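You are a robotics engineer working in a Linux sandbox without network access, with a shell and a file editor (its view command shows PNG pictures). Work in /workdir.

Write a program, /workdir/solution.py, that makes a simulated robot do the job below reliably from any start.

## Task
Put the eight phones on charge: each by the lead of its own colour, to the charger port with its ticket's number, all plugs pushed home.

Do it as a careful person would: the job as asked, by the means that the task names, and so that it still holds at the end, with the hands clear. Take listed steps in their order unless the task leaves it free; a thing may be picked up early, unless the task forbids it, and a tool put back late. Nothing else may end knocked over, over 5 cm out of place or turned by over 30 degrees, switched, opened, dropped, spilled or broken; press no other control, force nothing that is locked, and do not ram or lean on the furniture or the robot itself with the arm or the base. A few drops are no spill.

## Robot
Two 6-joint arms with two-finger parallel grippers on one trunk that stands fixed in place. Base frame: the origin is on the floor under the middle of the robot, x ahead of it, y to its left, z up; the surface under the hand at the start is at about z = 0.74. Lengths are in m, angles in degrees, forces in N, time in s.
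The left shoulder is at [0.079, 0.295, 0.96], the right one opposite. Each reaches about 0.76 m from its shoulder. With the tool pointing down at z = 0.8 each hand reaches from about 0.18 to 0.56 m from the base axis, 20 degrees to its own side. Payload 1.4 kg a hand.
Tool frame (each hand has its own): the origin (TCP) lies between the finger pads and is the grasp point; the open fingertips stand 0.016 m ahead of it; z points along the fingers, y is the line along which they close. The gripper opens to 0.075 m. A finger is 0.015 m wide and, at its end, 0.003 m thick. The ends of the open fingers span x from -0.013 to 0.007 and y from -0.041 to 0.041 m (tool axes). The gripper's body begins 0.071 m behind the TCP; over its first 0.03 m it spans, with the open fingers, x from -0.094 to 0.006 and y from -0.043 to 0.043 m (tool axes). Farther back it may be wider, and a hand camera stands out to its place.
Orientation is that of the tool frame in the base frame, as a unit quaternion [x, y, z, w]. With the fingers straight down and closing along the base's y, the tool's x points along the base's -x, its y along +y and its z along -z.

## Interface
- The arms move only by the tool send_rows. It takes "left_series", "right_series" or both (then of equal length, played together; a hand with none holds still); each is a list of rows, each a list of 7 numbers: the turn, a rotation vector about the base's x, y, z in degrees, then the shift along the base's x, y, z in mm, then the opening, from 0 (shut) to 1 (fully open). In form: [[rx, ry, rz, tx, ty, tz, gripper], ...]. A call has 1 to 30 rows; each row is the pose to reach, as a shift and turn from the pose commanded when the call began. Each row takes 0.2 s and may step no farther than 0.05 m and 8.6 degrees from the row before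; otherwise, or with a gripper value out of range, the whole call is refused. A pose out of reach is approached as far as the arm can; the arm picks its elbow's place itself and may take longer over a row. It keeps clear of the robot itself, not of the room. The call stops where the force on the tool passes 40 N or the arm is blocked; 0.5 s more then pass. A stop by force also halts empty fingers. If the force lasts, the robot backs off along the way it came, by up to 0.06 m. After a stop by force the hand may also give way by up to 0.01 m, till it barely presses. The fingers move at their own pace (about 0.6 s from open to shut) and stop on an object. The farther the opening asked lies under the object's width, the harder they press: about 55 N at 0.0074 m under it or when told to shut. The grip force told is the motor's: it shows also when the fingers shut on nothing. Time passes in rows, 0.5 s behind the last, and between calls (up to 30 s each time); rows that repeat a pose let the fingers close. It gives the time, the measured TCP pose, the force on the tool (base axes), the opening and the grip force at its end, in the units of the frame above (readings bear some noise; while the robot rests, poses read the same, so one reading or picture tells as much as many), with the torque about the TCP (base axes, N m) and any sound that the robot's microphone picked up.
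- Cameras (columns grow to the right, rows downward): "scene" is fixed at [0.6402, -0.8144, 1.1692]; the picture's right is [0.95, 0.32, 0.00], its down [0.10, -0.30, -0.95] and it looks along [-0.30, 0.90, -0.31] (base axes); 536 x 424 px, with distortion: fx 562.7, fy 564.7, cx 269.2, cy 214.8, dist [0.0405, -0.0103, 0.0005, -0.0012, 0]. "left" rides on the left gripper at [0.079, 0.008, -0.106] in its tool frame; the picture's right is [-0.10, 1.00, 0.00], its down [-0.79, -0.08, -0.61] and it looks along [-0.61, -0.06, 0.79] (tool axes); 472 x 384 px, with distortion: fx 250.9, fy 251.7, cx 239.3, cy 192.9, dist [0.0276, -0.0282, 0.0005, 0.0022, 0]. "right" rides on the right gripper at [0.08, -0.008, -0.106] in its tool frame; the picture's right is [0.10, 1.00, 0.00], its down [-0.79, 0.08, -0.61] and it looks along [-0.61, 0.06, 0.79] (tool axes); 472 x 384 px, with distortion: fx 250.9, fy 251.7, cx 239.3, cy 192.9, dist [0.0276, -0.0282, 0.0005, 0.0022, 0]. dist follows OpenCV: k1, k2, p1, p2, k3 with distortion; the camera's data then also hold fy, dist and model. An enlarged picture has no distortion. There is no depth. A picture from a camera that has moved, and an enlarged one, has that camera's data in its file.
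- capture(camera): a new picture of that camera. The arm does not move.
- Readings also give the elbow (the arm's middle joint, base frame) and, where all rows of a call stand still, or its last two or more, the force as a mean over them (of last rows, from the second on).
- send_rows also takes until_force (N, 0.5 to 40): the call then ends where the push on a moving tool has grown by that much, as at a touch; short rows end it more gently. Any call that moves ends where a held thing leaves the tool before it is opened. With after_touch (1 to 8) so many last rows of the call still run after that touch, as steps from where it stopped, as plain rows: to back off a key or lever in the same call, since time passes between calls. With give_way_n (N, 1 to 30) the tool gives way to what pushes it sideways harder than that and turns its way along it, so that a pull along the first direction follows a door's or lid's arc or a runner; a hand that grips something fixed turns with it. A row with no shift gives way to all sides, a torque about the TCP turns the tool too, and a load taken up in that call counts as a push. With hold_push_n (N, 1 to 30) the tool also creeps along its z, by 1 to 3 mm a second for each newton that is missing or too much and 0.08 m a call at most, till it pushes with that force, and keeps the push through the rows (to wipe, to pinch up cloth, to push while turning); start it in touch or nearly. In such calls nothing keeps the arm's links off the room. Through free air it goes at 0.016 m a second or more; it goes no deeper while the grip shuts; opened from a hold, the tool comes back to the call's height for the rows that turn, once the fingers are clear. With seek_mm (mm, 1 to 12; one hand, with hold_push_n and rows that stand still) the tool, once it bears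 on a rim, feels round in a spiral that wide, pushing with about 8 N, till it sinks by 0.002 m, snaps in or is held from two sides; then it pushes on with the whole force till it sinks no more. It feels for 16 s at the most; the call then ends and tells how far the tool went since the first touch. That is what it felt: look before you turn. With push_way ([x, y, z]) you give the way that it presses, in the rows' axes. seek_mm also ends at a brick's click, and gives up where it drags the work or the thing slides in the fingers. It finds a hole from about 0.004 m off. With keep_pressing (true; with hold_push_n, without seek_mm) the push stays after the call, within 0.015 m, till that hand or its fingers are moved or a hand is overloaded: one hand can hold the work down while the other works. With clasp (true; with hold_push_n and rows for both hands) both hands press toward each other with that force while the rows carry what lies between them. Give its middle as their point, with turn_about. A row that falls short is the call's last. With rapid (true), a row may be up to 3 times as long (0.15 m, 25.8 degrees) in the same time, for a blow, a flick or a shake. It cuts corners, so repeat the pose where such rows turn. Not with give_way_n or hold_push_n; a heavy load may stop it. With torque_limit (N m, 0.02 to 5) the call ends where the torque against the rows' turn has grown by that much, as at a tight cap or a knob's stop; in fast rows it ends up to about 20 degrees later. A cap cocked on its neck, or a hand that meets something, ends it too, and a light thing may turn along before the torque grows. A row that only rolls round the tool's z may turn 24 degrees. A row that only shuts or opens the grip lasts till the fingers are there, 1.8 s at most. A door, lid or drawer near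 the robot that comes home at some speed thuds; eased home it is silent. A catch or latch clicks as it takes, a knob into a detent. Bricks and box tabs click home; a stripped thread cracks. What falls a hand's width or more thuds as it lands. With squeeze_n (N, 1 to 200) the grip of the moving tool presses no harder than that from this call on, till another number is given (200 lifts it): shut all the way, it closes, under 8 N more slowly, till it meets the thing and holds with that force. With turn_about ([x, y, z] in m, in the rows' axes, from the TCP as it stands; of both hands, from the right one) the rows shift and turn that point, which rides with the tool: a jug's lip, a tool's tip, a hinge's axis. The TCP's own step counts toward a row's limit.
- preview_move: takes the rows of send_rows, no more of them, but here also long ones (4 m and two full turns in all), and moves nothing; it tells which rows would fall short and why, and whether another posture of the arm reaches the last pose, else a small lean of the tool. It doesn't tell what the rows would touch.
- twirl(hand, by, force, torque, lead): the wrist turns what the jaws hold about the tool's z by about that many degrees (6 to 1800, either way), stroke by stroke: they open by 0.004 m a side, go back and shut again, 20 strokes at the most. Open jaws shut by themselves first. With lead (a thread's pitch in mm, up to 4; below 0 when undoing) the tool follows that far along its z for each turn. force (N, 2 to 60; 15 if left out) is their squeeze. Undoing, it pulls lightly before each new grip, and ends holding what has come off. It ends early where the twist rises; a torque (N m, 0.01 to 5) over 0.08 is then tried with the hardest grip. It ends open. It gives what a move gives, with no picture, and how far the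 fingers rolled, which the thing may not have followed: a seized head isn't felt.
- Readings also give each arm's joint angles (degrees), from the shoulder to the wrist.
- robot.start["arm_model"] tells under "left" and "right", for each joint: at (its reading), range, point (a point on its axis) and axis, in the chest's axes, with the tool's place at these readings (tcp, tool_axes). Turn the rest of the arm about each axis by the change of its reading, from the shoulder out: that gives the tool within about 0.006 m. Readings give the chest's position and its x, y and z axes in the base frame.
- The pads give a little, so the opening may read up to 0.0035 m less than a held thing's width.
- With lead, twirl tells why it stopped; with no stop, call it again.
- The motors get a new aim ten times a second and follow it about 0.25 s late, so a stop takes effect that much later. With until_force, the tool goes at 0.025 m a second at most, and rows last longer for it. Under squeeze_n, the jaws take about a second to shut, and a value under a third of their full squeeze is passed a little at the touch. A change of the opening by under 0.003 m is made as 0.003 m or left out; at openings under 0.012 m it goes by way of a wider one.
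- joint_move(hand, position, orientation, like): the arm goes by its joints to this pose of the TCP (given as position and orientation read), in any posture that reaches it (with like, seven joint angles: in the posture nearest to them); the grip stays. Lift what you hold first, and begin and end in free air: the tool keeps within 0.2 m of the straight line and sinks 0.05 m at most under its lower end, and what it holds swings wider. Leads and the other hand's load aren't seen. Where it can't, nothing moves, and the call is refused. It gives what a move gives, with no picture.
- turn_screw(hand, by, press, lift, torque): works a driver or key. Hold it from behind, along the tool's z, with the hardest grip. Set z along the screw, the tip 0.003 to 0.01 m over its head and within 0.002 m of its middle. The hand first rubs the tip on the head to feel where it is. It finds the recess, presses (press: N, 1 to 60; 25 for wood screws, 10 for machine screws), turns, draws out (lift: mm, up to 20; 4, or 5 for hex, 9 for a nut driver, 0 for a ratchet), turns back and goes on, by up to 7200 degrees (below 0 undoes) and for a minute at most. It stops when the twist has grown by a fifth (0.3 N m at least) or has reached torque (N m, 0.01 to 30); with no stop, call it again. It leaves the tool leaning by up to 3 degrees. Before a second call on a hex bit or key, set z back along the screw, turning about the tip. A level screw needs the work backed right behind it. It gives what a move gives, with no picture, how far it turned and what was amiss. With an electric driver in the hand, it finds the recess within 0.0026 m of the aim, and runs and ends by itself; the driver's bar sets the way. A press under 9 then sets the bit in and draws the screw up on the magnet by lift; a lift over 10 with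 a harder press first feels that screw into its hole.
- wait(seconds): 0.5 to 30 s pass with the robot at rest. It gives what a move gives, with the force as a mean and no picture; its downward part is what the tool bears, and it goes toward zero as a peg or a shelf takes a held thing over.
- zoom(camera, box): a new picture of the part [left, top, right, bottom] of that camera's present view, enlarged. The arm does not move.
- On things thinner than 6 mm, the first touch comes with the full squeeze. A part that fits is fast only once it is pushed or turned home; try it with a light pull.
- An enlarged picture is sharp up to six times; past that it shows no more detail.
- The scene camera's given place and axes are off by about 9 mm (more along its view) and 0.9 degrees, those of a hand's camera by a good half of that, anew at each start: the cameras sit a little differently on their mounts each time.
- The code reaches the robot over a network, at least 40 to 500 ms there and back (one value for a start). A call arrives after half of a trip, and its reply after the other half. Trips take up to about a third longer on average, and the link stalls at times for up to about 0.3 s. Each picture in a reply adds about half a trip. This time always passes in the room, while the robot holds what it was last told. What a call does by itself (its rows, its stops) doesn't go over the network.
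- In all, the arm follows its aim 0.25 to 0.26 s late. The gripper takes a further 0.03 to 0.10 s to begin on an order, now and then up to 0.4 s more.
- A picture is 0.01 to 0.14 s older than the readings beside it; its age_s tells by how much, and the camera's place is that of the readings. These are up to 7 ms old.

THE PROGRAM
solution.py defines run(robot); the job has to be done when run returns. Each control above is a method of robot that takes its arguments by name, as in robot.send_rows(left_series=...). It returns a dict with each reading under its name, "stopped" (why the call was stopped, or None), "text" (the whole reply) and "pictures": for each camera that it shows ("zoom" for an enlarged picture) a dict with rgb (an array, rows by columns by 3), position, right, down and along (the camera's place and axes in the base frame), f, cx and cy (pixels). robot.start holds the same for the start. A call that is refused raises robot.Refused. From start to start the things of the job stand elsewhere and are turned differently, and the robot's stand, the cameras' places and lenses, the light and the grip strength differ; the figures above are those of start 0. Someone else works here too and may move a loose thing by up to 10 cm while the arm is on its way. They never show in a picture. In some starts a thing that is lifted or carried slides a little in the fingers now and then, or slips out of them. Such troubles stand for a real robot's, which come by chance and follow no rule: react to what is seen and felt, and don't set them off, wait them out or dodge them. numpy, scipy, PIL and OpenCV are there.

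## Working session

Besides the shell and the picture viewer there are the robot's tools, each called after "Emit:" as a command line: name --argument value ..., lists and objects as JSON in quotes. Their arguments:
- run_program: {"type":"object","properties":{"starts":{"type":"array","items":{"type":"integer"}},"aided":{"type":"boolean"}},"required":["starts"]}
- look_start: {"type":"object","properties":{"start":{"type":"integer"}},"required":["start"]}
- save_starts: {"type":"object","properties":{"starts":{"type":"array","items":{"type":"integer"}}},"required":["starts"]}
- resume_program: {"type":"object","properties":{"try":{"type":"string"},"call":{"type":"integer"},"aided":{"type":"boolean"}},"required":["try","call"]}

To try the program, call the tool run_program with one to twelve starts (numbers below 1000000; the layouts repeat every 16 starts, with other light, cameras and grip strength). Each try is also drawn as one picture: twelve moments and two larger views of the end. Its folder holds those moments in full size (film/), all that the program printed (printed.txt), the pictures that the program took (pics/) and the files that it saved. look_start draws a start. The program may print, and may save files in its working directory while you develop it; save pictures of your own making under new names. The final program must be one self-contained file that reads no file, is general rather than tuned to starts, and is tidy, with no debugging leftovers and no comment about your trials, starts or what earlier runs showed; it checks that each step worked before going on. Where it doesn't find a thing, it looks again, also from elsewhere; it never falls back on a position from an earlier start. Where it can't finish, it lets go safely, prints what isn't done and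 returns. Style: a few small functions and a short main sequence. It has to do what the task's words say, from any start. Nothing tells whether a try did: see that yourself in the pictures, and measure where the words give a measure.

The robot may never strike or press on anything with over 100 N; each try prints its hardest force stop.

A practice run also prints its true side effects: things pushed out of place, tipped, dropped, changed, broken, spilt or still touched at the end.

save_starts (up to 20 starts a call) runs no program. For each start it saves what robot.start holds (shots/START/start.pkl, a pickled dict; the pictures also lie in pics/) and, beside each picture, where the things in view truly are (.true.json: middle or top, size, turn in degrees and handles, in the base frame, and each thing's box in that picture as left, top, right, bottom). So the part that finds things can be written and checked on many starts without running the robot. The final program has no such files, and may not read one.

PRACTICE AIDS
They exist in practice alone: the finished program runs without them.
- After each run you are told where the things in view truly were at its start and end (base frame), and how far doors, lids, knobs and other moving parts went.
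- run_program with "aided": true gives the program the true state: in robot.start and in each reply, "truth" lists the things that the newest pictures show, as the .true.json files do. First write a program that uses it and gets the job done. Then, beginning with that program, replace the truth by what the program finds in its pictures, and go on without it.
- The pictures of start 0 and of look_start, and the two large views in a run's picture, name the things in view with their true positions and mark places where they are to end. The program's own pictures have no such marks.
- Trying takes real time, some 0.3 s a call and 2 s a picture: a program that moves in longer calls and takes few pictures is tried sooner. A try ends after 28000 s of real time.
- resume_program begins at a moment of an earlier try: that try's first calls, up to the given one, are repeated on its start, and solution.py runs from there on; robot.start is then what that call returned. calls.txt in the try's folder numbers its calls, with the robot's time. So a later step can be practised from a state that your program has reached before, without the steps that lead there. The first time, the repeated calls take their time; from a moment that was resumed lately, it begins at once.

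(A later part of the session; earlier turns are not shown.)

```bash
cd /workdir; sed -n 401,800p src/c_work.py; cat src/dbg.py src/x7.py
```

```text
    tool = grip_pose(plug.place, grip, 0.0 if by_cord(grip) else underside(plug))
    blocked = in_the_way(tool, opening_for(plug, grip, True), plugs)
    if by_cord(grip):
        pads, ahead = carry(footing(plug.place) @ pose(Z * grip.turn, [-grip.behind, grip.aside, 0]), np.outer([0, 0.008], X))
        lacking = max(0.023 - room(plug, ahead, loops)[0], 0) + max(0.012 - room(plug, pads, plugs)[0], 0)
        return blocked + 0.18 + abs(grip.behind) + 20 * lacking
    hemmed = sum(room(plug, plug.middle(), others)[0] < 0.016 for others in (seated, loops) if plug.drags < 2)
    awkward = grip._replace(turn=0.0) not in plugging_grips(arm, plug)
    return blocked + 0.4 * max(hemmed, min(plug.misses, 2)) + 0.1 * (awkward or grip in BACKWARD)


def choose_grip(arms, plug, goal, plugs):
    """The best arm and grip to take a plug as it lies. Steeper fingers suit one that stands on its nose,
    and reach farther back with one that is to be drawn away."""
    side = carry(inverse(arms[0].base()), (plug.place[:3, 3] + plug.mouth) / 2)[1]
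    arms = sorted(arms, key=lambda arm: (not plugging_grips(arm, plug), -arm.sign * side))
    if plug.in_mouth:
        return arms[0], FORWARD[0]
    wanted = 33 * DEG + np.arcsin(plug.place[2, 0]) if plug is goal else 11 * DEG
    grips = sorted(FORWARD, key=lambda grip: abs(grip.pitch - wanted))
    grips += [grip for grip in SKEWED if abs(wrapped(heading(plug.place) + grip.turn)) < abs(heading(plug.place))]
    grips += BACKWARD + (cord_grips(plug) if plug.drags < 3 else [])
    options = [(arm, grip) for grip, arm in product(grips, arms) if reaches(arm, plug.place, grip)]
    if not options:
        raise Trouble("it lies out of reach")
    return min(options, key=lambda option: drawback(option[0], plug, option[1], plugs))


def refresh(arm, plug):
    """See from close by how a loose plug lies now. Gives its pose, the share seen and whether it is crowded."""
    arm.look()
    if plug.in_mouth:
        return plug.place, 1.0, True
    yaws = heading(plug.place) + np.r_[-20:21:5, 170:191:10] * DEG
    place, share, _, crowded = see_closely(arm, plug, plug.place, yaws, [plug.sight])
    return place, share, crowded


def approach(arms, plug, goal, plugs):
    """Hover over a plug with shut fingers, and once more if it turns out to need another grip."""
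    arm, grip = choose_grip(arms, plug, goal, plugs)
    for again in (True, False):
        say(' grip', arm.side, round(grip.pitch / DEG), round(grip.turn / DEG), round(grip.behind * 1000), 'room', plug.loose and mm(room(plug, plug.middle(), [p for p in plugs if not p.loose])[0].item()))  #D
        if plug is not goal and resting_place(arm, arms, plug, grip, goal, plugs) is None:
            plug.moves += 1
            raise Trouble("there is no room for it")
        take_turn(arm, arms)
        arm.opening = 0
        arm.move(*[grip_pose(plug.place, grip, height) for height in (0.1, plug.middle()[2] + 0.0255)])
        if by_cord(grip):
            return arm, grip, False
        arm.robot.tag = 'hover'  #D
        place, share, crowded = refresh(arm, plug)
        if share < 0.38:
            raise Trouble("it has moved")
        plug.place = place
        better = choose_grip(arms, plug, goal, plugs)
        if not again or better == (arm, grip):
            return arm, grip, crowded
        arm, grip = better


def shut_on(arm, plug, grip, height):
    """Shut the fingers round a plug at a height, and give its pose in the hand. Skewed fingers turn it their way."""
    arm.move(grip_pose(plug.place, grip, height), speed=0.008, rest=2)
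    say('  down', sixv(gap(grip_pose(plug.place, grip, height), arm.true_pose())), mm(height))  #D
    arm.set_opening(0)
    say('  width', arm.reading("width"), arm.reading("grip_force"))  #D
    held = inverse(arm.true_pose()) @ plug.place
    return pose(Y * np.arctan2(-held[2, 0], held[0, 0]), held[:3, 3] * [1, 0, 1])


def grasp_cord(arm, plug, grip):
    arm.move(grip_pose(plug.place, grip, 0.012), speed=0.012)
    arm.set_opening(opening_for(plug, grip, False))
    arm.robot.tag = 'cord'  #D
    arm.look()
    shut_on(arm, plug, grip, -0.0005)
    if not 0.0005 < arm.reading("width") < 0.009:
        raise Trouble("its cord was missed")


def snagged(arm, plug, held):
    """Whether a cord of another hue shows across a plug that was just taken."""
    place = arm.true_pose() @ held
    view = arm.zoom(plug.middle(place), 5)
    size, own = view.pixel_size(place[:3, 3]), chroma(arm.colours[plug.lead])
    tint = chroma(cv2.GaussianBlur(view.rgb, (0, 0), 1.5) / arm.white)
    foreign = np.linalg.norm(tint - np.clip(tint @ own / (own @ own), 0, 2.5)[..., None] * own, axis=2) > 0.3
    inside = paint(foreign.shape, *[view.project(carry(place, part)) for part in (plug.shape.body, plug.shape.boot)])
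    area = cv2.morphologyEx(inside * foreign, cv2.MORPH_OPEN, disc(int(0.002 / size) | 1)).sum() * size ** 2
    note_plug(plug, place); say('  snag', round(area * 1e6))  #D
    return area > 12e-6


def grasp(arm, plug, grip, crowded, plugs):
    """Take a plug, and nothing with it, and give its pose in the hand.

    The fingers come down shut and open just over it, so that cords in the air are kept out from between them."""
    def over():
        return grip_pose(plug.place, grip, carry(plug.place, plug.shape.body)[:, 2].max() + 0.004)
    tight = in_the_way(grip_pose(plug.place, grip, underside(plug)), opening_for(plug, grip, False), plugs) > 0
    crowded = tight or crowded != (plug.tries % 3 == 2)
    arm.move(over(), speed=0.012)
    arm.set_opening(opening_for(plug, grip, crowded))
    arm.robot.tag = 'low'  #D
    place, share, _ = refresh(arm, plug)
    if share > 0.6 and place[:3, 0] @ plug.place[:3, 0] > 0 and np.linalg.norm(gap(plug.place, place)[3:]) > 0.002:
        plug.place = place
        arm.move(over(), speed=0.008)
    height = underside(plug) + (0.0035 if crowded and plug.loose else 0.0008)
    held = shut_on(arm, plug, grip, height)
    if arm.reading("width") < 0.0004 and plug.loose and height > 0.002:
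        arm.set_opening(opening_for(plug, grip, False))
        held = shut_on(arm, plug, grip, 0.0008)
    arm.robot.tag = 'snag'  #D
    if arm.reading("width") < 0.0066 or (plug.loose and plug.tries < 9 and snagged(arm, plug, held)):
        raise Trouble("it wasn't taken cleanly")
    return held


def holds(arm, width):
    return abs(arm.reading("width") + 0.0013 - width) < 0.0014


def fits(plug, held):
    """Whether a plug can go in as it is held, with the fingers clear of the rack and the hand of the table."""
    return (7 * DEG < np.arcsin(held[2, 0]) < 47 * DEG and -0.028 < carry(inverse(held), TIP)[0] < -0.0125
            and not in_the_way(plug.lined_up(-0.002) @ inverse(held), plug.shape.width, []))


def unfit_spots(plug, goal, plugs):
    """How much speaks against each spot: too far for a plug or its cord, across a seated lead, or in the goal's way."""
    start, (x, y, _) = plug.middle(), REST_SPOTS.T
    unfit = 10 * np.maximum(np.linalg.norm(REST_SPOTS - start, axis=1) - 0.1, 0)
    unfit += plug.twin.home * (np.linalg.norm(REST_SPOTS - plug.twin.mouth, axis=1) > 0.23)
    for other in plugs:
        if other.lead != plug.lead and other.shape is WIDE and other.home and other.twin.loose:
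            unfit += 0.5 * ((y - other.lane) * np.sign(start[1] - other.lane) < 0.015)
        if plug is not goal and other is not plug and other.lead == goal.lead and other.loose:
            unfit += shuts_in(other, plug, y, 0.012) & (x > -0.105)
    return unfit


def resting_costs(arm, plug, grip, yaw, bend, pitch):
    """What it takes to lay a plug at each spot, turned to a yaw by a bend. Cheap spots are empty, near,
    easy on its cord, and far enough ahead for the fingers now, and for fingers with a lean later on."""
    start = plug.middle()
    paths = start[:2] + (REST_SPOTS[:, None, :2] - start[:2]) * np.array([[0.35], [0.7], [1], [1]]) - TABLE_SPOTS[0, 0, :2]
    clutter = cv2.remap(plug.clutter, np.float32(paths * 1000), None, cv2.INTER_LINEAR).mean(1)
    arc = 0.1 * np.array([np.sinc(bend / np.pi) - 1, np.sin(bend / 2) * np.sinc(bend / np.pi / 2), 0])
    easy = carry(pose(Z * heading(plug.place), plug.place[:3, 3]), arc - X * (0.038 + 0.03 * by_cord(grip))) + carry(pose(Z * yaw), X * 0.025)
    cameras = [carry(grip_pose(pose(Z * yaw) @ pose(shift=X * 0.013), each, 0), arm.mount[:3, 3]) for each in (grip, Grip(pitch))]
    cramped = carry(inverse(arm.base()), REST_SPOTS)[:, 0] + min(camera[0] for camera in cameras) < 0.207
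    opened = 20 * DEG * np.sign(start[1] - plug.twin.middle()[1])
    # Held from the front, a plug can't be turned all the way, and its cord will turn it back a little.
    turned = (0.03 + 0.3 * (grip in BACKWARD)) * abs(yaw - opened * (grip not in BACKWARD))
    ahead, aside, _ = carry(inverse(footing(plug.place)), REST_SPOTS).T
    pushed = 5 * np.maximum(ahead + np.abs(aside), 0) * by_cord(grip)
    return (clutter + np.linalg.norm((REST_SPOTS - easy)[:, :2], axis=1) + cramped + pushed
            + turned + 0.015 * bend ** 2 + 0.1 * (bend * plug.bend > 1))


def resting_place(arm, arms, plug, grip, goal, plugs):
    """The best pose to lay a plug down in, and the turn to it. The goal must be easy to take from there;
    any other plug is turned only a little, and has None unless it can be got out of the goal's way."""
    unfit, options = unfit_spots(plug, goal, plugs), []
    hemmed = 10 * np.maximum(0.034 - room(plug, REST_SPOTS, [other for other in plugs if not other.loose]), 0)
    later = [(other, each) for other in arms for each in plugging_grips(other, plug)]
    pitch = min([each.pitch for _, each in later], default=0.0) if plug is goal else 0.0
    for yaw in [heading(plug.place)] + list(np.arange(-90, 91, 15) * DEG) * (not by_cord(grip)):
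        bend = wrapped(yaw + grip.turn) - wrapped(heading(plug.place) + grip.turn)
        costs = unfit + hemmed + resting_costs(arm, plug, grip, yaw, bend, pitch)
        options += [(costs[n], plug.shape.lying(*REST_SPOTS[n, :2], yaw) @ pose(shift=X * plug.shape.length / 2), bend)
                    for n in costs.argsort()[np.arange(11) ** 2] if plug is goal or (unfit[n] < 0.2 and abs(bend) < 30 * DEG)]
    for _, place, bend in sorted(options, key=lambda option: option[0]):
        if (not in_the_way(grip_pose(place, grip, 0), 0.03, plugs) and reaches(arm, place, grip)
                and (plug is not goal or by_cord(grip) or any(reaches(other, place, each) for other, each in later))):
            return place, bend
    return None


def tipped_over(arm, plug, place, grip):
    """The hand rolled so far that a plug held on its edge falls flat, with the wrist clear of the rack."""
    for roll in 43 * DEG * (-1) ** (plug.tries + plug.moves) * np.array([1, -1]):
        tool = shifted(place @ pose(X * roll) @ inverse(place) @ grip_pose(place, grip, 0.002), Z * 0.006)
        if carry(tool, -Z * 0.25)[0] < -0.08 and arm.solve(tool) is not None:
            return [tool]
    return []


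def put_down(arm, arms, plug, grip, goal, plugs):
    """Move a held plug to a free spot. It is kept low, so that its cord can't wind round another."""
    place, bend = resting_place(arm, arms, plug, grip, goal, plugs) or (plug.place, 0.0)
    tool = arm.true_pose()
    tip = carry(tool, TIP)
    height = max(tip[2] + 0.002, 0.011 * (not by_cord(grip)))
    over = grip_pose(place, grip, height)
    way = [hand_pose(np.r_[tip[:2] + (carry(over, TIP) - tip)[:2] * part, height], grip.pitch,
                     hand_yaw(tool) + (hand_yaw(over) - hand_yaw(tool)) * part) for part in (0.15, 0.5, 1)]
    last = tipped_over(arm, plug, place, grip) if not by_cord(grip) and holds(arm, plug.shape.height) else []
    say(' putdown', sixv(gap(np.eye(4), place)), len(last))  #D
    arm.move(*way, *(last or [grip_pose(place, grip, 0.002)]), speed=0.012, rest=2)
    plug.place, plug.bend = place, bend


# ---------------------------------------------------------------- plugging in

STIFFNESS = np.array([250, 370, 350, 17, 13, 10])  # Of the joints, in N m per radian.


def bring(arm, plug, held):
    """Carry a held plug over the other leads to the front of its mouth. The ports lie too low to pass
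    over loops, so the way to them leads along their lanes."""
    start, far = arm.true_pose() @ held, -plug.shape.tongue - 0.035
    clear = shifted(start, start[:3, 0] * -0.012 + Z * 0.008)
    lane = plug.lined_up(np.clip(clear[0, 3], -0.1, far) if plug.shape is WIDE else far, 0.03)
    way = [clear, shifted(clear, Z * (lane[2, 3] - clear[2, 3])), lane, plug.lined_up(far, 0.02), plug.lined_up(far)]
    tools = [place @ inverse(held) for place in way]
    arm.move(*[tool for tool in tools[:-1] if arm.solve(tool) is not None], tools[-1], speed=0.018)


def line_up(arm, plug, held, aside):
    """Bring the tongue right in front of its mouth, looking on the way."""
    arm.robot.tag = 'near'  #D
    for depth in (-0.012, -0.003):
        arm.move(shifted(plug.lined_up(depth - plug.shape.tongue), aside) @ inverse(held), speed=0.01)
        arm.look()
        say('  near', sixv(gap(plug.lined_up(0), arm.true_pose() @ held)))  #D


def lean(arm, aim, place, held, force):
    """Hold a plug at a place and push it along with a force, by bending the soft joints that much.

    Gives the pose now commanded, which the next call takes as its aim."""
    joints = arm.reach(place @ inverse(held))
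    tool, axes, points = arm.chain(joints)
    front = tool @ held
    goal = arm.chain(joints + (np.cross(front[:3, 3] - points, front[:3, 0] * force) * axes).sum(1) / STIFFNESS)[0]
    arm.play([aim] + line(aim, goal, 0.008, 2 * DEG) + [goal] * 2)
    return goal


def push(arm, plug, held, aside):
    """Push ever harder till the plug snaps home, and ease off again. Gives whether it is home.

    One that was seen all but home was latched already, so no snap is to be heard from it."""
    aim, seen_at = arm.chain(arm.joints)[0], plug.place[0, 3] - plug.mouth[0] if plug.in_mouth else -1.0
    arm.heard.discard("snap")
    try:
        for force in (0, 2, 5, 9, 13, 17, 20, 22, 24, 26):
            depth = max(np.interp(force, [0, 6, 20], [-plug.shape.tongue - 0.001, -0.0065, -0.003]), seen_at)
            aim = lean(arm, aim, shifted(plug.lined_up(depth), aside), held, force)
            miss, felt = (arm.true_pose() @ held)[:3, 3] - plug.mouth, arm.base()[:3, :3] @ arm.reading("mean force")
            say('  push', force, mm(miss), felt.round(1).tolist(), "snap" in arm.heard)  #D
            if "snap" in arm.heard or (np.abs(miss) > [0.02, 0.006, 0.009]).any():
                break
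            aside = aside + felt * [0, 0.0005, 0.0002] * (force > 2)
    except Trouble:
        aim = arm.chain(arm.joints)[0]
    plug.presses = (plug.presses + 1) * ("snap" not in arm.heard and seen_at > -0.003)
    plug.home = "snap" in arm.heard or plug.presses > 0
    plug.in_mouth, plug.place = not plug.home, plug.lined_up(0 if plug.home else -0.005)
    lean(arm, aim, plug.place, held, 0)
    return plug.home


def insert(arm, plug, grasped):
    """Put a held plug home. If it misses, draw back and try again, with the aim varied a little."""
    held = grasped
    if plug.loose:
        arm.robot.tag = 'shut'  #D
        bring(arm, plug, see_held(arm, plug, grasped))
    for _ in range(3):
        aside = next(plug.aims) * plug.loose
        if plug.loose:
            arm.robot.tag = 'far'  #D
            arm.look()
            held = see_held(arm, plug, grasped)
            line_up(arm, plug, held, aside)
        if push(arm, plug, held, aside):
            return
        arm.move(plug.lined_up(-plug.shape.tongue - 0.03) @ inverse(held), speed=0.008, rest=3)
        say('  pulled', mm((arm.true_pose() @ held)[:3, 3] - plug.mouth), arm.reading('force'))  #D
        plug.in_mouth = False


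def handle(arms, plug, goal, plugs):
    """Take a plug and put it home. If it isn't to go in, or won't as it is held, lay it down anew."""
    arm, grip, crowded = approach(arms, plug, goal, plugs)
    plug.drags, plug.misses = (plug.drags + 1, 0) if by_cord(grip) else (0, plug.misses + 1)
    if by_cord(grip):
        grasp_cord(arm, plug, grip)
        put_down(arm, arms, plug, grip, goal, plugs)
        return
    held = grasp(arm, plug, grip, crowded, plugs)
    plug.misses = 0
    if grip in SKEWED:
        plug.place, grip = arm.true_pose() @ held, grip._replace(turn=0.0)
    try:
        if (plug is goal and holds(arm, plug.shape.width) and fits(plug, held) and (plug.tries % 4 < 3 or grip == FORWARD[0])
                and arm.solve(plug.lined_up(0.005) @ inverse(held)) is not None):
            insert(arm, plug, held)
    finally:
        if plug.loose and arm.reading("width") > 0.005:
            put_down(arm, arms, plug, grip, goal, plugs)


def work_through(arms, plugs):
    """Put plugs home till all are, or till one is heard to pop out. Each step is planned anew
    after a look at the plug that it would take."""
    looked_at = []
    while not any("pop" in arm.heard for arm in arms):
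        plug, goal = next_step(plugs)
        if plug is None:
            return
        try:
            if plug not in looked_at:
                looked_at.append(plug)
                if len(looked_at) == 1: checkpoint(arms[0].robot, 'next', plugs=plugs)  #D
                say('PLUG', NAMES[plug.lead], 'wide' if plug.shape is WIDE else 'slim', plug.tries, 't', arms[0].robot.t, plug is not goal, *PLAN)  #D
                if plug.in_mouth:
                    inspect(arms, [plug])
                if plug.loose:
                    search(arms, plug, plugs)
                continue
            if plug is not looked_at[-1]: say('BACK', name(plug), plug is not goal)  #D
            handle(arms, plug, goal, plugs)
        except (Trouble, ValueError, cv2.error):
            say(' TROUBLE', repr(sys.exc_info()[1])[8:] if sys.exc_info()[0] is Trouble else __import__('traceback').format_exc())  #D
            pass
        looked_at = []
        plug.moves += plug is not goal
        plug.tries += plug is goal and not plug.home
        for other in plugs:
            other.moves *= not plug.home


def retry(step, *arguments):
    """Do a step, and begin it anew if it doesn't work."""
    for _ in range(2):
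        with suppress(Trouble):
            return step(*arguments)
    return step(*arguments)


def charge_all(arms, plugs):
    """Put all plugs home, look them over, and redo any that aren't."""
    for _ in range(12):
        work_through(arms, plugs)
        for arm in arms:
            arm.heard.clear()
        retry(inspect, arms, [plug for plug in plugs if not plug.loose])
        if next_step(plugs)[0] is None:
            return


def run(robot):
    arms = [Arm(robot, side) for side in ("left", "right")]
    robot.arms = arms  #D
    try:
        plugs = retry(get_ready, arms)
        note_colours(arms)  #D
        charge_all(arms, plugs)
        for plug in plugs:
            if not plug.home:
                print(f"Not done: {plug} isn't home.")
        last_looks(arms, plugs)  #D
    except Trouble as trouble:
        print(f"Not done: the work had to stop ({trouble}).")
    with suppress(Trouble):
        retry(take_turn, None, arms)


# ---- development only
import pickle, sys, time
LOG = []
class Spy:
    def __init__(s, robot):
        s.r = robot; s.start = robot.start; s.Refused = robot.Refused; s.n = 0; s.arms = []; s.truth = None; s.tag = ''; s.t = 0
    def __getattr__(s, name):
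        def call(**kw):
            o = getattr(s.r, name)(**kw); s.n += 1
            if o.get('truth'): s.truth = o['truth']
            s.t = o.get('time_s', s.t)
            if name in ('capture', 'zoom'):
                a = [a for a in s.arms if a.side == kw['camera']]
                p = dict(list(o['pictures'].values())[0], n=s.n, tag=s.tag, side=kw['camera'], box=kw.get('box'), truth=o.get('truth'))
                if a: p.update(place=a[0].camera(), tool=a[0].true_pose(), state=a[0].state.copy(), cov=a[0].cov.astype(np.float32), joints=a[0].joints, base=a[0].base(), width=a[0].opening)
                p['rgb'] = cv2.imencode('.png', p['rgb'])[1]
                p.pop('cov', None); p.pop('truth', None); LOG.append(p)
                if 'heard' in o['text']: say('   [%d] pic' % s.n, [l for l in o['text'].split('\n') if 'heard' in l])
            else:
                extra = [l for l in o['text'].split('\n') if not l.startswith(('left_', 'right_', 'chest', 'time_s', 'left joints', 'right joints', 'stops so far'))]
                if extra and extra != ['heard: snap']: say('   [%d]' % s.n, extra)
            return o
        return call
def mm(v): return np.round(np.array(v) * 1000, 1).tolist()
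def dg(v): return np.round(np.array(v) / DEG, 1).tolist()
def sixv(v): return f'{dg(v[:3])} {mm(v[3:])}'
NOTES = []
def say(*a): NOTES.append(' '.join(str(x) for x in a))
def dump():
    pickle.dump(LOG, open('log.pkl', 'wb')); open('notes.txt', 'w').write('\n'.join(NOTES) + '\n')
def guarded(main):
    def run(robot):
        import traceback
        try: main(Spy(robot))
        except Exception as e: say(traceback.format_exc()); print('EXC', repr(e)[:200])
        dump()
    return run
def checkpoint(robot, name, **things):
    keep = [(a.robot, a.lens, a.reply) for a in robot.arms]
    for a in robot.arms:
        a.robot = None; a.lens = dict(a.lens, rgb=np.zeros(a.lens['rgb'].shape[:2] + (0,), np.uint8)); a.reply = {k: v for k, v in a.reply.items() if k not in ('pictures', 'truth', 'arm_model')}
    SAVED[robot.n] = (name, pack(dict(things, arms=robot.arms)))
    for a, k in zip(robot.arms, keep): a.robot, a.lens, a.reply = k
    open('notes.txt', 'w').write('\n'.join(NOTES) + '\n')
    pickle.dump(SAVED, open('saved.pkl', 'wb')); say('== checkpoint', robot.n, name)
SAVED = {}
def pack(x, seen=None):
    seen = set() if seen is None else seen
    if isinstance(x, cycle): return '@cycle'
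    if isinstance(x, Shape): return ('@shape', x is WIDE)
    if isinstance(x, (list, tuple)): return type(x)(pack(v, seen) for v in x)
    if isinstance(x, dict): return {k: None if k in ('sight', 'clutter', 'from_above') else pack(v, seen) for k, v in x.items()}
    if isinstance(x, np.ndarray) and x.size > 5000: return x.astype(np.float16)
    if isinstance(x, View): return None
    if type(x).__name__ in globals() and hasattr(x, '__dict__'):
        if id(x) in seen: return ('@obj', type(x).__name__, id(x), None)
        seen.add(id(x)); return ('@obj', type(x).__name__, id(x), pack(x.__dict__, seen))
    return x
def unpack(x, seen):
    if isinstance(x, str) and x == '@cycle': return cycle(Plug.AIMS * 0.0012)
    if isinstance(x, tuple) and x and isinstance(x[0], str) and x[0] == '@shape': return WIDE if x[1] else SLIM
    if isinstance(x, tuple) and x and isinstance(x[0], str) and x[0] == '@obj':
        if x[2] not in seen:
            o = seen[x[2]] = object.__new__(globals()[x[1]]); o.__dict__.update(unpack(x[3], seen))
        return seen[x[2]]
    if isinstance(x, (list, tuple)): return type(x)(unpack(v, seen) for v in x)
    if isinstance(x, dict): return {unpack(k, seen): unpack(v, seen) for k, v in x.items()}
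    if isinstance(x, np.ndarray) and x.dtype == np.float16: return x.astype(float)
    if isinstance(x, set): return {unpack(v, seen) for v in x}
    return x
RESUME = None
def restore(robot):
    import base64, zlib
    n, things = pickle.loads(zlib.decompress(base64.b64decode(RESUME))); things = unpack(things, {})
    robot.n = n; robot.arms = things['arms']
    for a in robot.arms: a.robot = robot
    return things
NAMES = 'red yellow blue white green pink orange purple'.split()
PLAN = []
def name(p): return NAMES[p.lead][:3] + ('W' if p.shape is WIDE else 'S')
def note_plug(plug, place):
    if place is not None: LOG[-1].update(lead=plug.lead, plug=place, wide=plug.shape is WIDE)
def overview(arms):
    arms[0].robot.tag = 'over'
    for y in (0.17, -0.17): look_from(arms, [-0.168, y, 0.18], 15 * DEG)
def note_colours(arms):
    LOG.append(dict(tag='colours',n=-1,colours=arms[0].colours,white={a.side:a.white for a in arms},side=None,rgb=cv2.imencode('.png',np.zeros((2,2,3),np.uint8))[1]))
def last_looks(arms, plugs):
    arms[0].robot.tag='end'
    for y in (0.15,-0.15): look_from(arms,[-0.14,y,0.17],20*DEG)
    print('tries',sum(p.tries for p in plugs),'moves',sum(p.moves for p in plugs))
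def resumed(robot):
    S=restore(robot); arms,plugs=S['arms'],S['plugs']; note_colours(arms)
    charge_all(arms,plugs); print('not done:',[name(p) for p in plugs if not p.home]); last_looks(arms,plugs); take_turn(None,arms)
run=guarded(lambda robot, real=run: (resumed if RESUME else real)(robot))
```

Emit:
resume_program --try "025_start111" --call 484

```text
start 111: the program ran to its end; ended at 3423 s after 1888 calls; force stops 2, the hardest at 48 N; side effects: none; picture: runs/026_start111/film.png
truly, at the start (base frame, m): red charging lead middle [0.295, 0.248, 0.742]; red wide plug middle [0.364, 0.302, 0.745], turned -65.0 degrees; red slim plug middle [0.38, 0.265, 0.744], turned -65.0 degrees; yellow charging lead middle [0.338, 0.114, 0.742]; yellow wide plug middle [0.419, 0.145, 0.745], turned -83.0 degrees; yellow slim plug middle [0.423, 0.105, 0.744], turned -83.0 degrees; blue charging lead middle [0.233, 0.354, 0.742]; blue wide plug middle [0.312, 0.391, 0.745], turned -78.0 degrees; blue slim plug middle [0.319, 0.351, 0.744], turned -78.0 degrees; white charging lead middle [0.299, -0.052, 0.742]; white wide plug middle [0.384, -0.033, 0.745], turned -90.0 degrees; white slim plug middle [0.382, -0.073, 0.744], turned -90.0 degrees; green charging lead middle [0.232, 0.15, 0.743]; green wide plug middle [0.316, 0.16, 0.745], turned -97.0 degrees; green slim plug middle [0.315, 0.119, 0.745], turned -99.0 degrees; pink charging lead middle [0.339, 0.013, 0.742]
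truly, at the end (base frame, m): red charging lead middle [0.43, 0.336, 0.765]; red wide plug middle [0.454, 0.294, 0.76], turned -90.0 degrees; red slim plug middle [0.497, 0.348, 0.798], turned -90.0 degrees; yellow charging lead middle [0.388, 0.102, 0.756]; yellow wide plug middle [0.398, 0.165, 0.749], turned -42.0 degrees; yellow slim plug middle [0.34, 0.159, 0.754], turned 0.0 degrees; blue charging lead middle [0.421, 0.274, 0.758]; blue wide plug middle [0.454, 0.377, 0.76], turned -92.0 degrees; blue slim plug middle [0.497, 0.185, 0.797], turned -92.0 degrees; white charging lead middle [0.37, 0.04, 0.767]; white wide plug middle [0.454, -0.034, 0.761], turned -90.0 degrees; white slim plug middle [0.355, 0.146, 0.744], turned -158.0 degrees; green charging lead middle [0.408, 0.081, 0.766]; green wide plug middle [0.454, 0.13, 0.76], turned -89.0 degrees; green slim plug middle [0.497, 0.02, 0.797], turned 90.0 degrees; pink charging lead middle [0.401, -0.011, 0.782]
not done: ['yelW', 'yelS', 'whiS']
tries 59 moves 0
```

```bash
cd /workdir; cat summ.py; python3 summ.py -f 026_start111 | cut -c1-200 | head -150
```

```text
import sys,re
full='-f' in sys.argv
for r in [a for a in sys.argv[1:] if a!='-f']:
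    print('##',r); cur=[]; out=[]; ins=[]; push=None
    def flush():
        global cur
        if cur: out.append(' '.join(cur))
        cur=[]
    for l in open(f'runs/{r}/notes.txt'):
        w=l.split()
        if not w: continue
        if w[0]!='push' and push: cur.append(push); push=None
        if w[0]!='inspect' and ins and w[0][0]!='[': flush(); out.append('INSPECT '+' '.join(ins)); ins=[]
        if w[0]=='==': ck=w[2]
        elif w[0]=='PLUG':
            nm=w[1][:3]+w[2][0].upper()
            if len(w)>6: nm=(f'{nm}>{w[7]}' if w[6]=='True' else nm)+(f':{w[8]}' if float(w[8])>0.15 else '')
            flush(); cur=[f'[{ck}]',nm]
        elif w[0]=='search': cur.append('S'+w[1][1:])
        elif w[0]=='see':
            mv=eval(l[l.index('moved')+6:]); d=(mv[0]**2+mv[1]**2)**.5
            cur.append(w[1][0].upper()+w[2].lstrip('0')+(f'~{d:.0f}' if d>(2 if w[1]=='low' else 5) else '')+(f'^{mv[2]:.0f}' if abs(mv[2])>2 else ''))
        elif w[0]=='grip': cur+= [] if w[2:5] in(['30','0','0.019'],['30','0','2']) else ['G'+'/'.join(w[2:5])+('r'+w[6].split('.')[0] if len(w)>6 and int(w[4])>10 else '')]
        elif w[0]=='snag': cur+=['SNAG'+w[1]]*(int(w[1])>5)
        elif w[0]=='width': cur.append('w'+str(round(float(w[1])*1000,1)))
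        elif w[0]=='held': cur.append('h'+w[1].lstrip('0'))
        elif w[0]=='push': push='P'+w[1]+('!' if w[-1]=='True' else l[l.index('['):l.index(']')+1].replace(' ',''))
        elif w[0]=='inspect':
            v=re.findall(r'\[.*?\]',l); a,b=eval(v[0]),eval(v[1])
            ins.append(f"{b[0]}" if w[4]=='home' and float(w[3])>0.5 else f"<{w[1][:3]}{w[2]} {w[4]} {w[3]} d{b[0]} y{a[2]}>")
        elif w[0]=='down':
            b=eval(re.findall(r'\[.*?\]',l)[1])
            if max(map(abs,b))>2.5: cur.append('dn'+str(b).replace(' ',''))
        elif w[0] in('near','pulled'): pass
        elif w[0]=='putdown': v=re.findall(r'\[.*?\]',l); b=eval(v[1]); cur.append(f'PUT({b[0]:.0f},{b[1]:.0f},{eval(v[0])[2]:.0f},r{w[-1]})')
        elif 'out of reach, approached' in l: cur.append(w[0]+'short')
        else: cur.append('<'+re.sub(r'TROUBLE |\(\w+ hand\)|; the comm.*','',l.strip())[:80]+'>')
    if push: cur.append(push)
    flush()
    if ins: out.append('INSPECT '+' '.join(ins))
    plain=re.compile(r'^\[\d+\] [\w:.]+( S[.\d]+)( C[.\d]+)? H[.\d]+(~\d+)? L[.\d]+(~\d)? w[.\d]+ h[.\d]+ h[.\d]+ P\d+!$')
    line=''
    for c in out:
        if not full and plain.match(c): line+=' '+c.split()[1]
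        elif not full and re.match(r'^\[\d+\] \S+ S[.\d]+$',c): line+=' ('+c.split()[1]+')'
        elif not full and 'COVERED' in c and len(c.split())==4: line+=' '+c.split()[1]+'<'+c.split()[3][:3]
        else:
            print((line+' ' if line else '')+c); line=''
    if line: print(line)
## 026_start111
[484] whiS:1.0 S.42 C.49 S.39 C.37~6 S.41 C.48~7 S.41 C.38 S.39 C.42~7 S.42 C.34 S.41 C.36~16^-2 S.39 C.32~15 S.49 C.42 S.42 C.38 S.4 C.14~6 S.38 C.38~8 R.99 G0/46/69r6 w0.0 <'its cord was missed')>
[538] bluS:1.2 S.89 C.99 H1.0 L.98 w11.7 h.85 h.82 P20!
[570] whiS:1.4 S.39 C.5 S.39 C.38~11 S.41 C.46~7 S.41 C.38 S.4 C.37~5^-2 S.39 C.44 S.39 C.35~14 S.42 C.32~12 S.39 C.29 S.49 C.39 R.58 G0/-33/0 H.19~18^-44 <'it has moved')>
[617] whiS:1.7 S.39 C.35 S.42 C.37 S.41 C.42~6 S.38 C.25~7 S.4 C.39 S.39 C.46~5^2 S.41 C.4~6 S.39 C.37 R.54 H.41~42^-44 G0/0/0 H.32~22 <'it has moved')>
[667] purW:1.9 S.89 C.99 H1.0 L1.0 w15.7 h.97 h.98 P22!
[701] oraS:1.0 S.89
[701] purS:0.8 S.89 H1.0 L1.0 w11.7 h.94 h.94 P20!
[735] oraS:0.9 S.89 G0/3/30r12 w1.3 PUT(-126,-342,-70,r0)
[747] oraS:1.2 S.93 C.99 H1.0 L.86 w11.8 h1.0 h.97 P20!
[779] whiS:2.0 S.4 C.35~12^-2 S.39 C.27~7 S.42 C.27 S.41 C.35~6 S.4 C.36~11^-2 S.41 C.47 S.4 C.47 S.38 C.41 S.42 C.38~6 R.57 H.37~44^-44 <'it has moved')>
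[826] whiS:2.3 S.39 C.36~10^-2 S.41 C.36~10 S.41 C.46~10^-2 S.38 C.27~7 S.4 C.46 S.4 C.37 S.38 C.46~12 S.41 C.41~6 S.47 C.34 R.56 G0/-33/0 H.29~19^-43 <'it has moved')>
[872] whiS:2.6 S.39 C.36~5^-2 S.38 C.26~6 S.42 C.47^2 S.41 C.36 S.39 C.27~7 S.41 C.47 S.4 C.44 S.38 C.34~15 S.41 C.33~11 S.48 C.32~9 R.56 G0/-33/0 H.31~18^-43 <'it has moved')>
[919] whiS:2.9 S.39 C.36 S.42 C.42 S.42 C.37 S.4 C.46 S.38 C.42 S.42 C.39~6 S.48 C.34~7 S.39 C.39~8 R.58 H.47~47^-44 G21/0/2 <[967] ['stopped in row 6 : the force on the tool passed its limit at 48 N 
[967] whiS:3.2 S.4 C.35^-2 S.42 C.42~7^-2 S.4 C.35~6 S.4 C.38~12 S.4 C.48 S.39 C.41~5 S.41 C.18 S.39 C.36~12^2 S.39 C.4~8 R.61 G0/-33/0 H.29~19^-43 <'it has moved')>
[1013] whiS:3.5 S.39 C.35~16^-2 S.39 C.26~7 S.42 C.46^2 S.41 C.36 S.4 C.24 S.4 C.46 S.39 C.46~14 S.39 C.42 S.41 C.41~6 R.64 G0/-18/0 H.31~14^-43 <'it has moved')>
[1059] whiS:3.8 S.39 C.36 S.42 C.46 S.42 C.38~12 S.4 C.38~12 S.4 C.49 S.38 C.32~12^-2 S.38 C.39 S.42 C.38~5 S.47 C.34 R.6 G0/-18/0 H.21~13^-43 <'it has moved')>
[1105] whiS:4.1 S.39 C.35^-2 S.38 C.29 S.42 C.44 S.41 C.35~6 S.4 C.38~5 S.4 C.46 S.39 C.42 S.42 C.41~9 S.39 C.3 R.6 G0/-18/0 H.31~15^-42 <'it has moved')>
[1151] whiS:4.4 S.4 C.37~6 S.41 C.35 S.41 C.36~7 S.41 C.45 S.39 C.41~6 S.42 C.38~6 S.39 C.34 S.65 C.33~8 R.58 G0/-18/0 H.21~14^-42 <'it has moved')>
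[1196] whiS:4.7 S.4 C.34~10^-2 S.42 C.4~6 S.42 C.34~5 S.42 C.42~9^-2 S.4 C.45 S.38 C.41 S.41 C.37~6 S.48 C.34~11 S.38 C.38~8 R.55 H.35~45^-44 <'it has moved')>
[1242] pinS:4.7 S.84 G0/3/38r10 w1.4 PUT(-118,-104,-20,r0)
[1255] greS:4.9 S.71 C.85^2 G0/0/0 H.63~10^-2 G0/34/42r12 w0.0 <'its cord was missed')>
[1273] whiS:5.0 S.41 C.36~6 S.42 C.36 S.39 C.43~8^-2 S.38 C.39~11 S.4 C.4 S.38 C.39~5^-2 S.43 C.36~7^-2 R.58
[1273] greS:1.1 S.75 C.78 G0/9/59r0 w0.0 <'its cord was missed')>
[1324] greS:1.4 S.84 C1.0 G0/0/0 H.83^7 G12/0/4 H.81 L.75 w11.5 h.69 h.85 P26[-2.4,3.7,4.5] h.89 P26[-1.8,5.1,3.4] h.99 P26[-2.3,3.9,1.7] PUT(-77,-93,-15,r0)
[1402] greS:1.6 S.9 C.89 H.88^4 L.9 dn[-3.4,0.1,1.5] w11.8 h.94 h.89 P20!
[1434] whiS:4.9 S.88 C.86 G15/180/0 H.91^6 G0/180/0 H.93 L.93 w11.8 PUT(-109,66,30,r0) <[1455] ['heard: pop']>
INSPECT 0.4 0.6 0.5 <yels MISSING 0.16 d-6.1 y1.2> -1.3 -0.3 <greW LOOSE 0.99 d-2.4 y-0.0> 0.1 0.4 0.3 0.5 0.7 -0.2 0.7
[1480] greW:0.3
INSPECT <greW LOOSE 0.99 d-2.3 y-0.1>
w15.8 P26[6.9,2.4,3.8]
[1502] yelS:0.9 S.84 G0/40/56r17 w0.0 <'its cord was missed')>
[1513] pinS:5.1 S.9 C.98 H1.0 L1.0 w11.8 h.79 h.85 P20!
[1547] whiS:5.1 S.83 C.82
[1547] yelS:1.2 S.82 C.9 G0/52/57r15 w0.0 <'its cord was missed')>
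[1563] yelS:1.5 S.84 C.86 H.89^5 L.89 w13.4 SNAG68 <"it wasn't taken cleanly")>
[1579] yelS:1.8 S.83 C.86 G0/52/52r15 w0.0 <'its cord was missed')>
[1591] yelS:2.1 S.88 C.85
[1591] whiS:5.1 S.77 C.79 G12/-33/4 H.82 G0/-74/80r2 dn[-0.3,-0.2,3.3] w0.0 <'its cord was missed')>
[1612] whiS:5.4 S.83 C.91
[1612] yelS:2.1 S.84 C.97^4 H.87 L.92 w14.1 SNAG67 <"it wasn't taken cleanly")>
[1632] yelS:2.4 S.84 C.9 G0/49/54r19 dn[-0.5,-0.7,3.9] w0.0 <'its cord was missed')>
[1644] yelS:2.7 S.88 C.88 G0/49/53r15 dn[0.7,-0.3,2.9] w0.0 <'its cord was missed')>
[1656] yelS:3.0 S.88 C.83 H.89^4 L.85 w7.4 SNAG69 <"it wasn't taken cleanly")>
[1673] yelS:3.3 S.81 C.89 G0/49/54r18 dn[1.1,0.1,2.7] w0.0 <'its cord was missed')>
[1685] yelS:3.6 S.89 C.97^4 H.92 L.91 w14.1 PUT(-47,103,15,r0)
[1701] yelS:3.9 <[1702] ['heard: pop, pop']> S.91 C.88
INSPECT <bluW MISSING 0.23 d-0.5 y0.6> 0.6 0.4 <blus LOOSE 0.99 d-1.6 y3.9> <yelW MISSING 0.26 d-1.0 y4.3> 0.2 0.3 0.5 0.5 0.4 0.5 0.7 -0.2 0.7
[1730] bluW S.88 G0/52/57r7 w1.4 PUT(-87,212,10,r0)
[1741] yelS>yelW S.91 C.91
[1741] bluW:0.4 S.91 C1.0 H1.0 L1.0 w15.7 h.98 h.84 P20!
[1777] bluS:0.3
INSPECT -1.1
[1777] yelS>yelW S.84 C.9^3 G0/40/42r8 dn[-2.3,-0.5,3.7] w1.3 PUT(-52,90,51,r0)
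[1793] yelW <[1794] ['stopped in row 1 : the force on the tool passed its limit at 40 N (the > <'stopped in row 1 : the force on the tool passed its limit at 40 N (the readings>
[1794] yelW:0.4 S.87 C1.0
[1794] yelS>yelW:0.4 S.88 C.91 G12/0/4 H.85 L.99^4 dn[2.6,-0.8,2.5] w11.8 PUT(-49,86,30,r0)
[1815] yelW:0.4 S.84 C1.0 G0/97/60r6 dn[0.6,-0.0,3.5] w0.0 <'its cord was missed')>
[1828] yelW:0.7 S.86 C1.0 G0/11/38r6 dn[-0.9,-0.3,3.5] w0.0 <'its cord was missed')>
[1841] yelW:1.0 S.85 C.89 G0/97/61r6 dn[-0.2,-1.7,3.2] w0.0 <'its cord was missed')>
[1854] yelW:1.3 S.7 C.81 H.65 L.64~3 dn[-3.8,5.9,4.4] w0.0 dn[-3.2,5.2,4.3] w0.0 <"it wasn't taken cleanly")>
[1880] yelW:1.6 S.7 C.56 S.66 C.93~17 G0/72/73r19 w0.0 <'its cord was missed')>
[1900] yelW:3.4 S.78 C.88 G0/63/69r15 w0.0 <'its cord was missed')>
[1914] yelW:3.7 S.74 C.89 H.8 L.81 w15.8 SNAG41 <"it wasn't taken cleanly")>
[1931] yelW:2.5 S.8 C.97 G0/63/64r13 w0.0 <'its cord was missed')>
[1944] yelW:4.3 S.79 C.85 G0/77/59r7 dn[-1.0,-0.5,3.1] w0.0 <'its cord was missed')>
[1958] yelW:4.6 S.8 C.85 H.82^3 L.73 w16.3 h.46 <[1976] ['heard: pop, pop']> h.31 <'it sits badly in the fingers')>
INSPECT 0.1 0.4 0.5 <blus LOOSE 0.99 d-1.8 y1.6> <greW MISSING 0.24 d-0.6 y-0.7> <gres MISSING 0.14 d-6.0 y1.2> 0.5 0.4 0.4 0.5 0.6 -0.2 0.7
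[2002] bluS:0.3
INSPECT <blus LOOSE 0.98 d-1.7 y1.5>
w11.8 P26[6.1,2.1,3.5]
[2024] yelW>greW:1.4 S.84 C.96^5
[2024] greW:1.9 S.71 C.69 G0/57/69r18 dn[-0.7,-1.2,5.6] w0.0 <'its cord was missed')>
[2040] greW:0.7 S.76 C.77 H.86 L.84~3 dn[0.2,-0.8,3.2] w15.7 h.95 h.89 P22!
[2074] greS:1.7 S.5 C.31~11 S.42 C.48~15 S.51 C.53 S.4 C.3~16 S.4 C.32~8 S.66 C.52 S.42 C.34~15 S.74 C.44 S.54 C.45~13 S.57 C.21 R.16 G0/-72/45r2 w0.0 <'its cord was missed')>
[2128] greS:2.0 S.86 C.72 G0/-63/53r12 w0.0 <'its cord was missed')>
[2140] greS:2.3 S.85 C.97 H1.0 L.96 w11.7 SNAG42 <"it wasn't taken cleanly")>
[2156] greS:2.6 S.88 C.99 G0/-60/54r20 w0.0 <'its cord was missed')>
[2168] greS:2.9 S.87 C.97 H.96 L.97 w13.8 SNAG20 <"it wasn't taken cleanly")>
[2184] greS:3.2 S.86 C.81 G0/-60/55r24 w0.0 <'its cord was missed')>
[2196] greS:3.5 S.85 C.85 G0/-57/56r13 w0.0 <'its cord was missed')>
[2208] greS:3.8 S.81 C.9 H.86^3 L.9 w11.7 h.54 h.94 P22!
[2240] yelW:4.9 S.87 C.91 H1.0^4 L1.0 w17.9 PUT(-62,90,54,r0)
[2256] yelW:5.2 S.87 C.83 H1.0^5 L1.0 w17.8 PUT(-62,90,49,r0)
[2272] whiS:5.4 S.41 C.24~16^2 S.43 C.81 G12/-33/4 H.88 G0/-18/0 H.42^2 <'out of reach')>
[2293] yelW:5.5 S.87 C.93^8 H1.0^-3 L1.0 w17.6 PUT(-62,90,50,r0)
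[2309] yelW:5.8 S.87 C.93^8 H1.0^-3 L1.0 w17.6 PUT(-62,90,50,r0)
[2325] yelW:6.1 S.87 C.93^8 H1.0^-3 L1.0 w17.6 PUT(-62,90,50,r0)
INSPECT 0.1 0.4 0.5 0.2 0.8 0.3 0.6 0.4 0.7 0.7 0.6 -0.1 0.7
```

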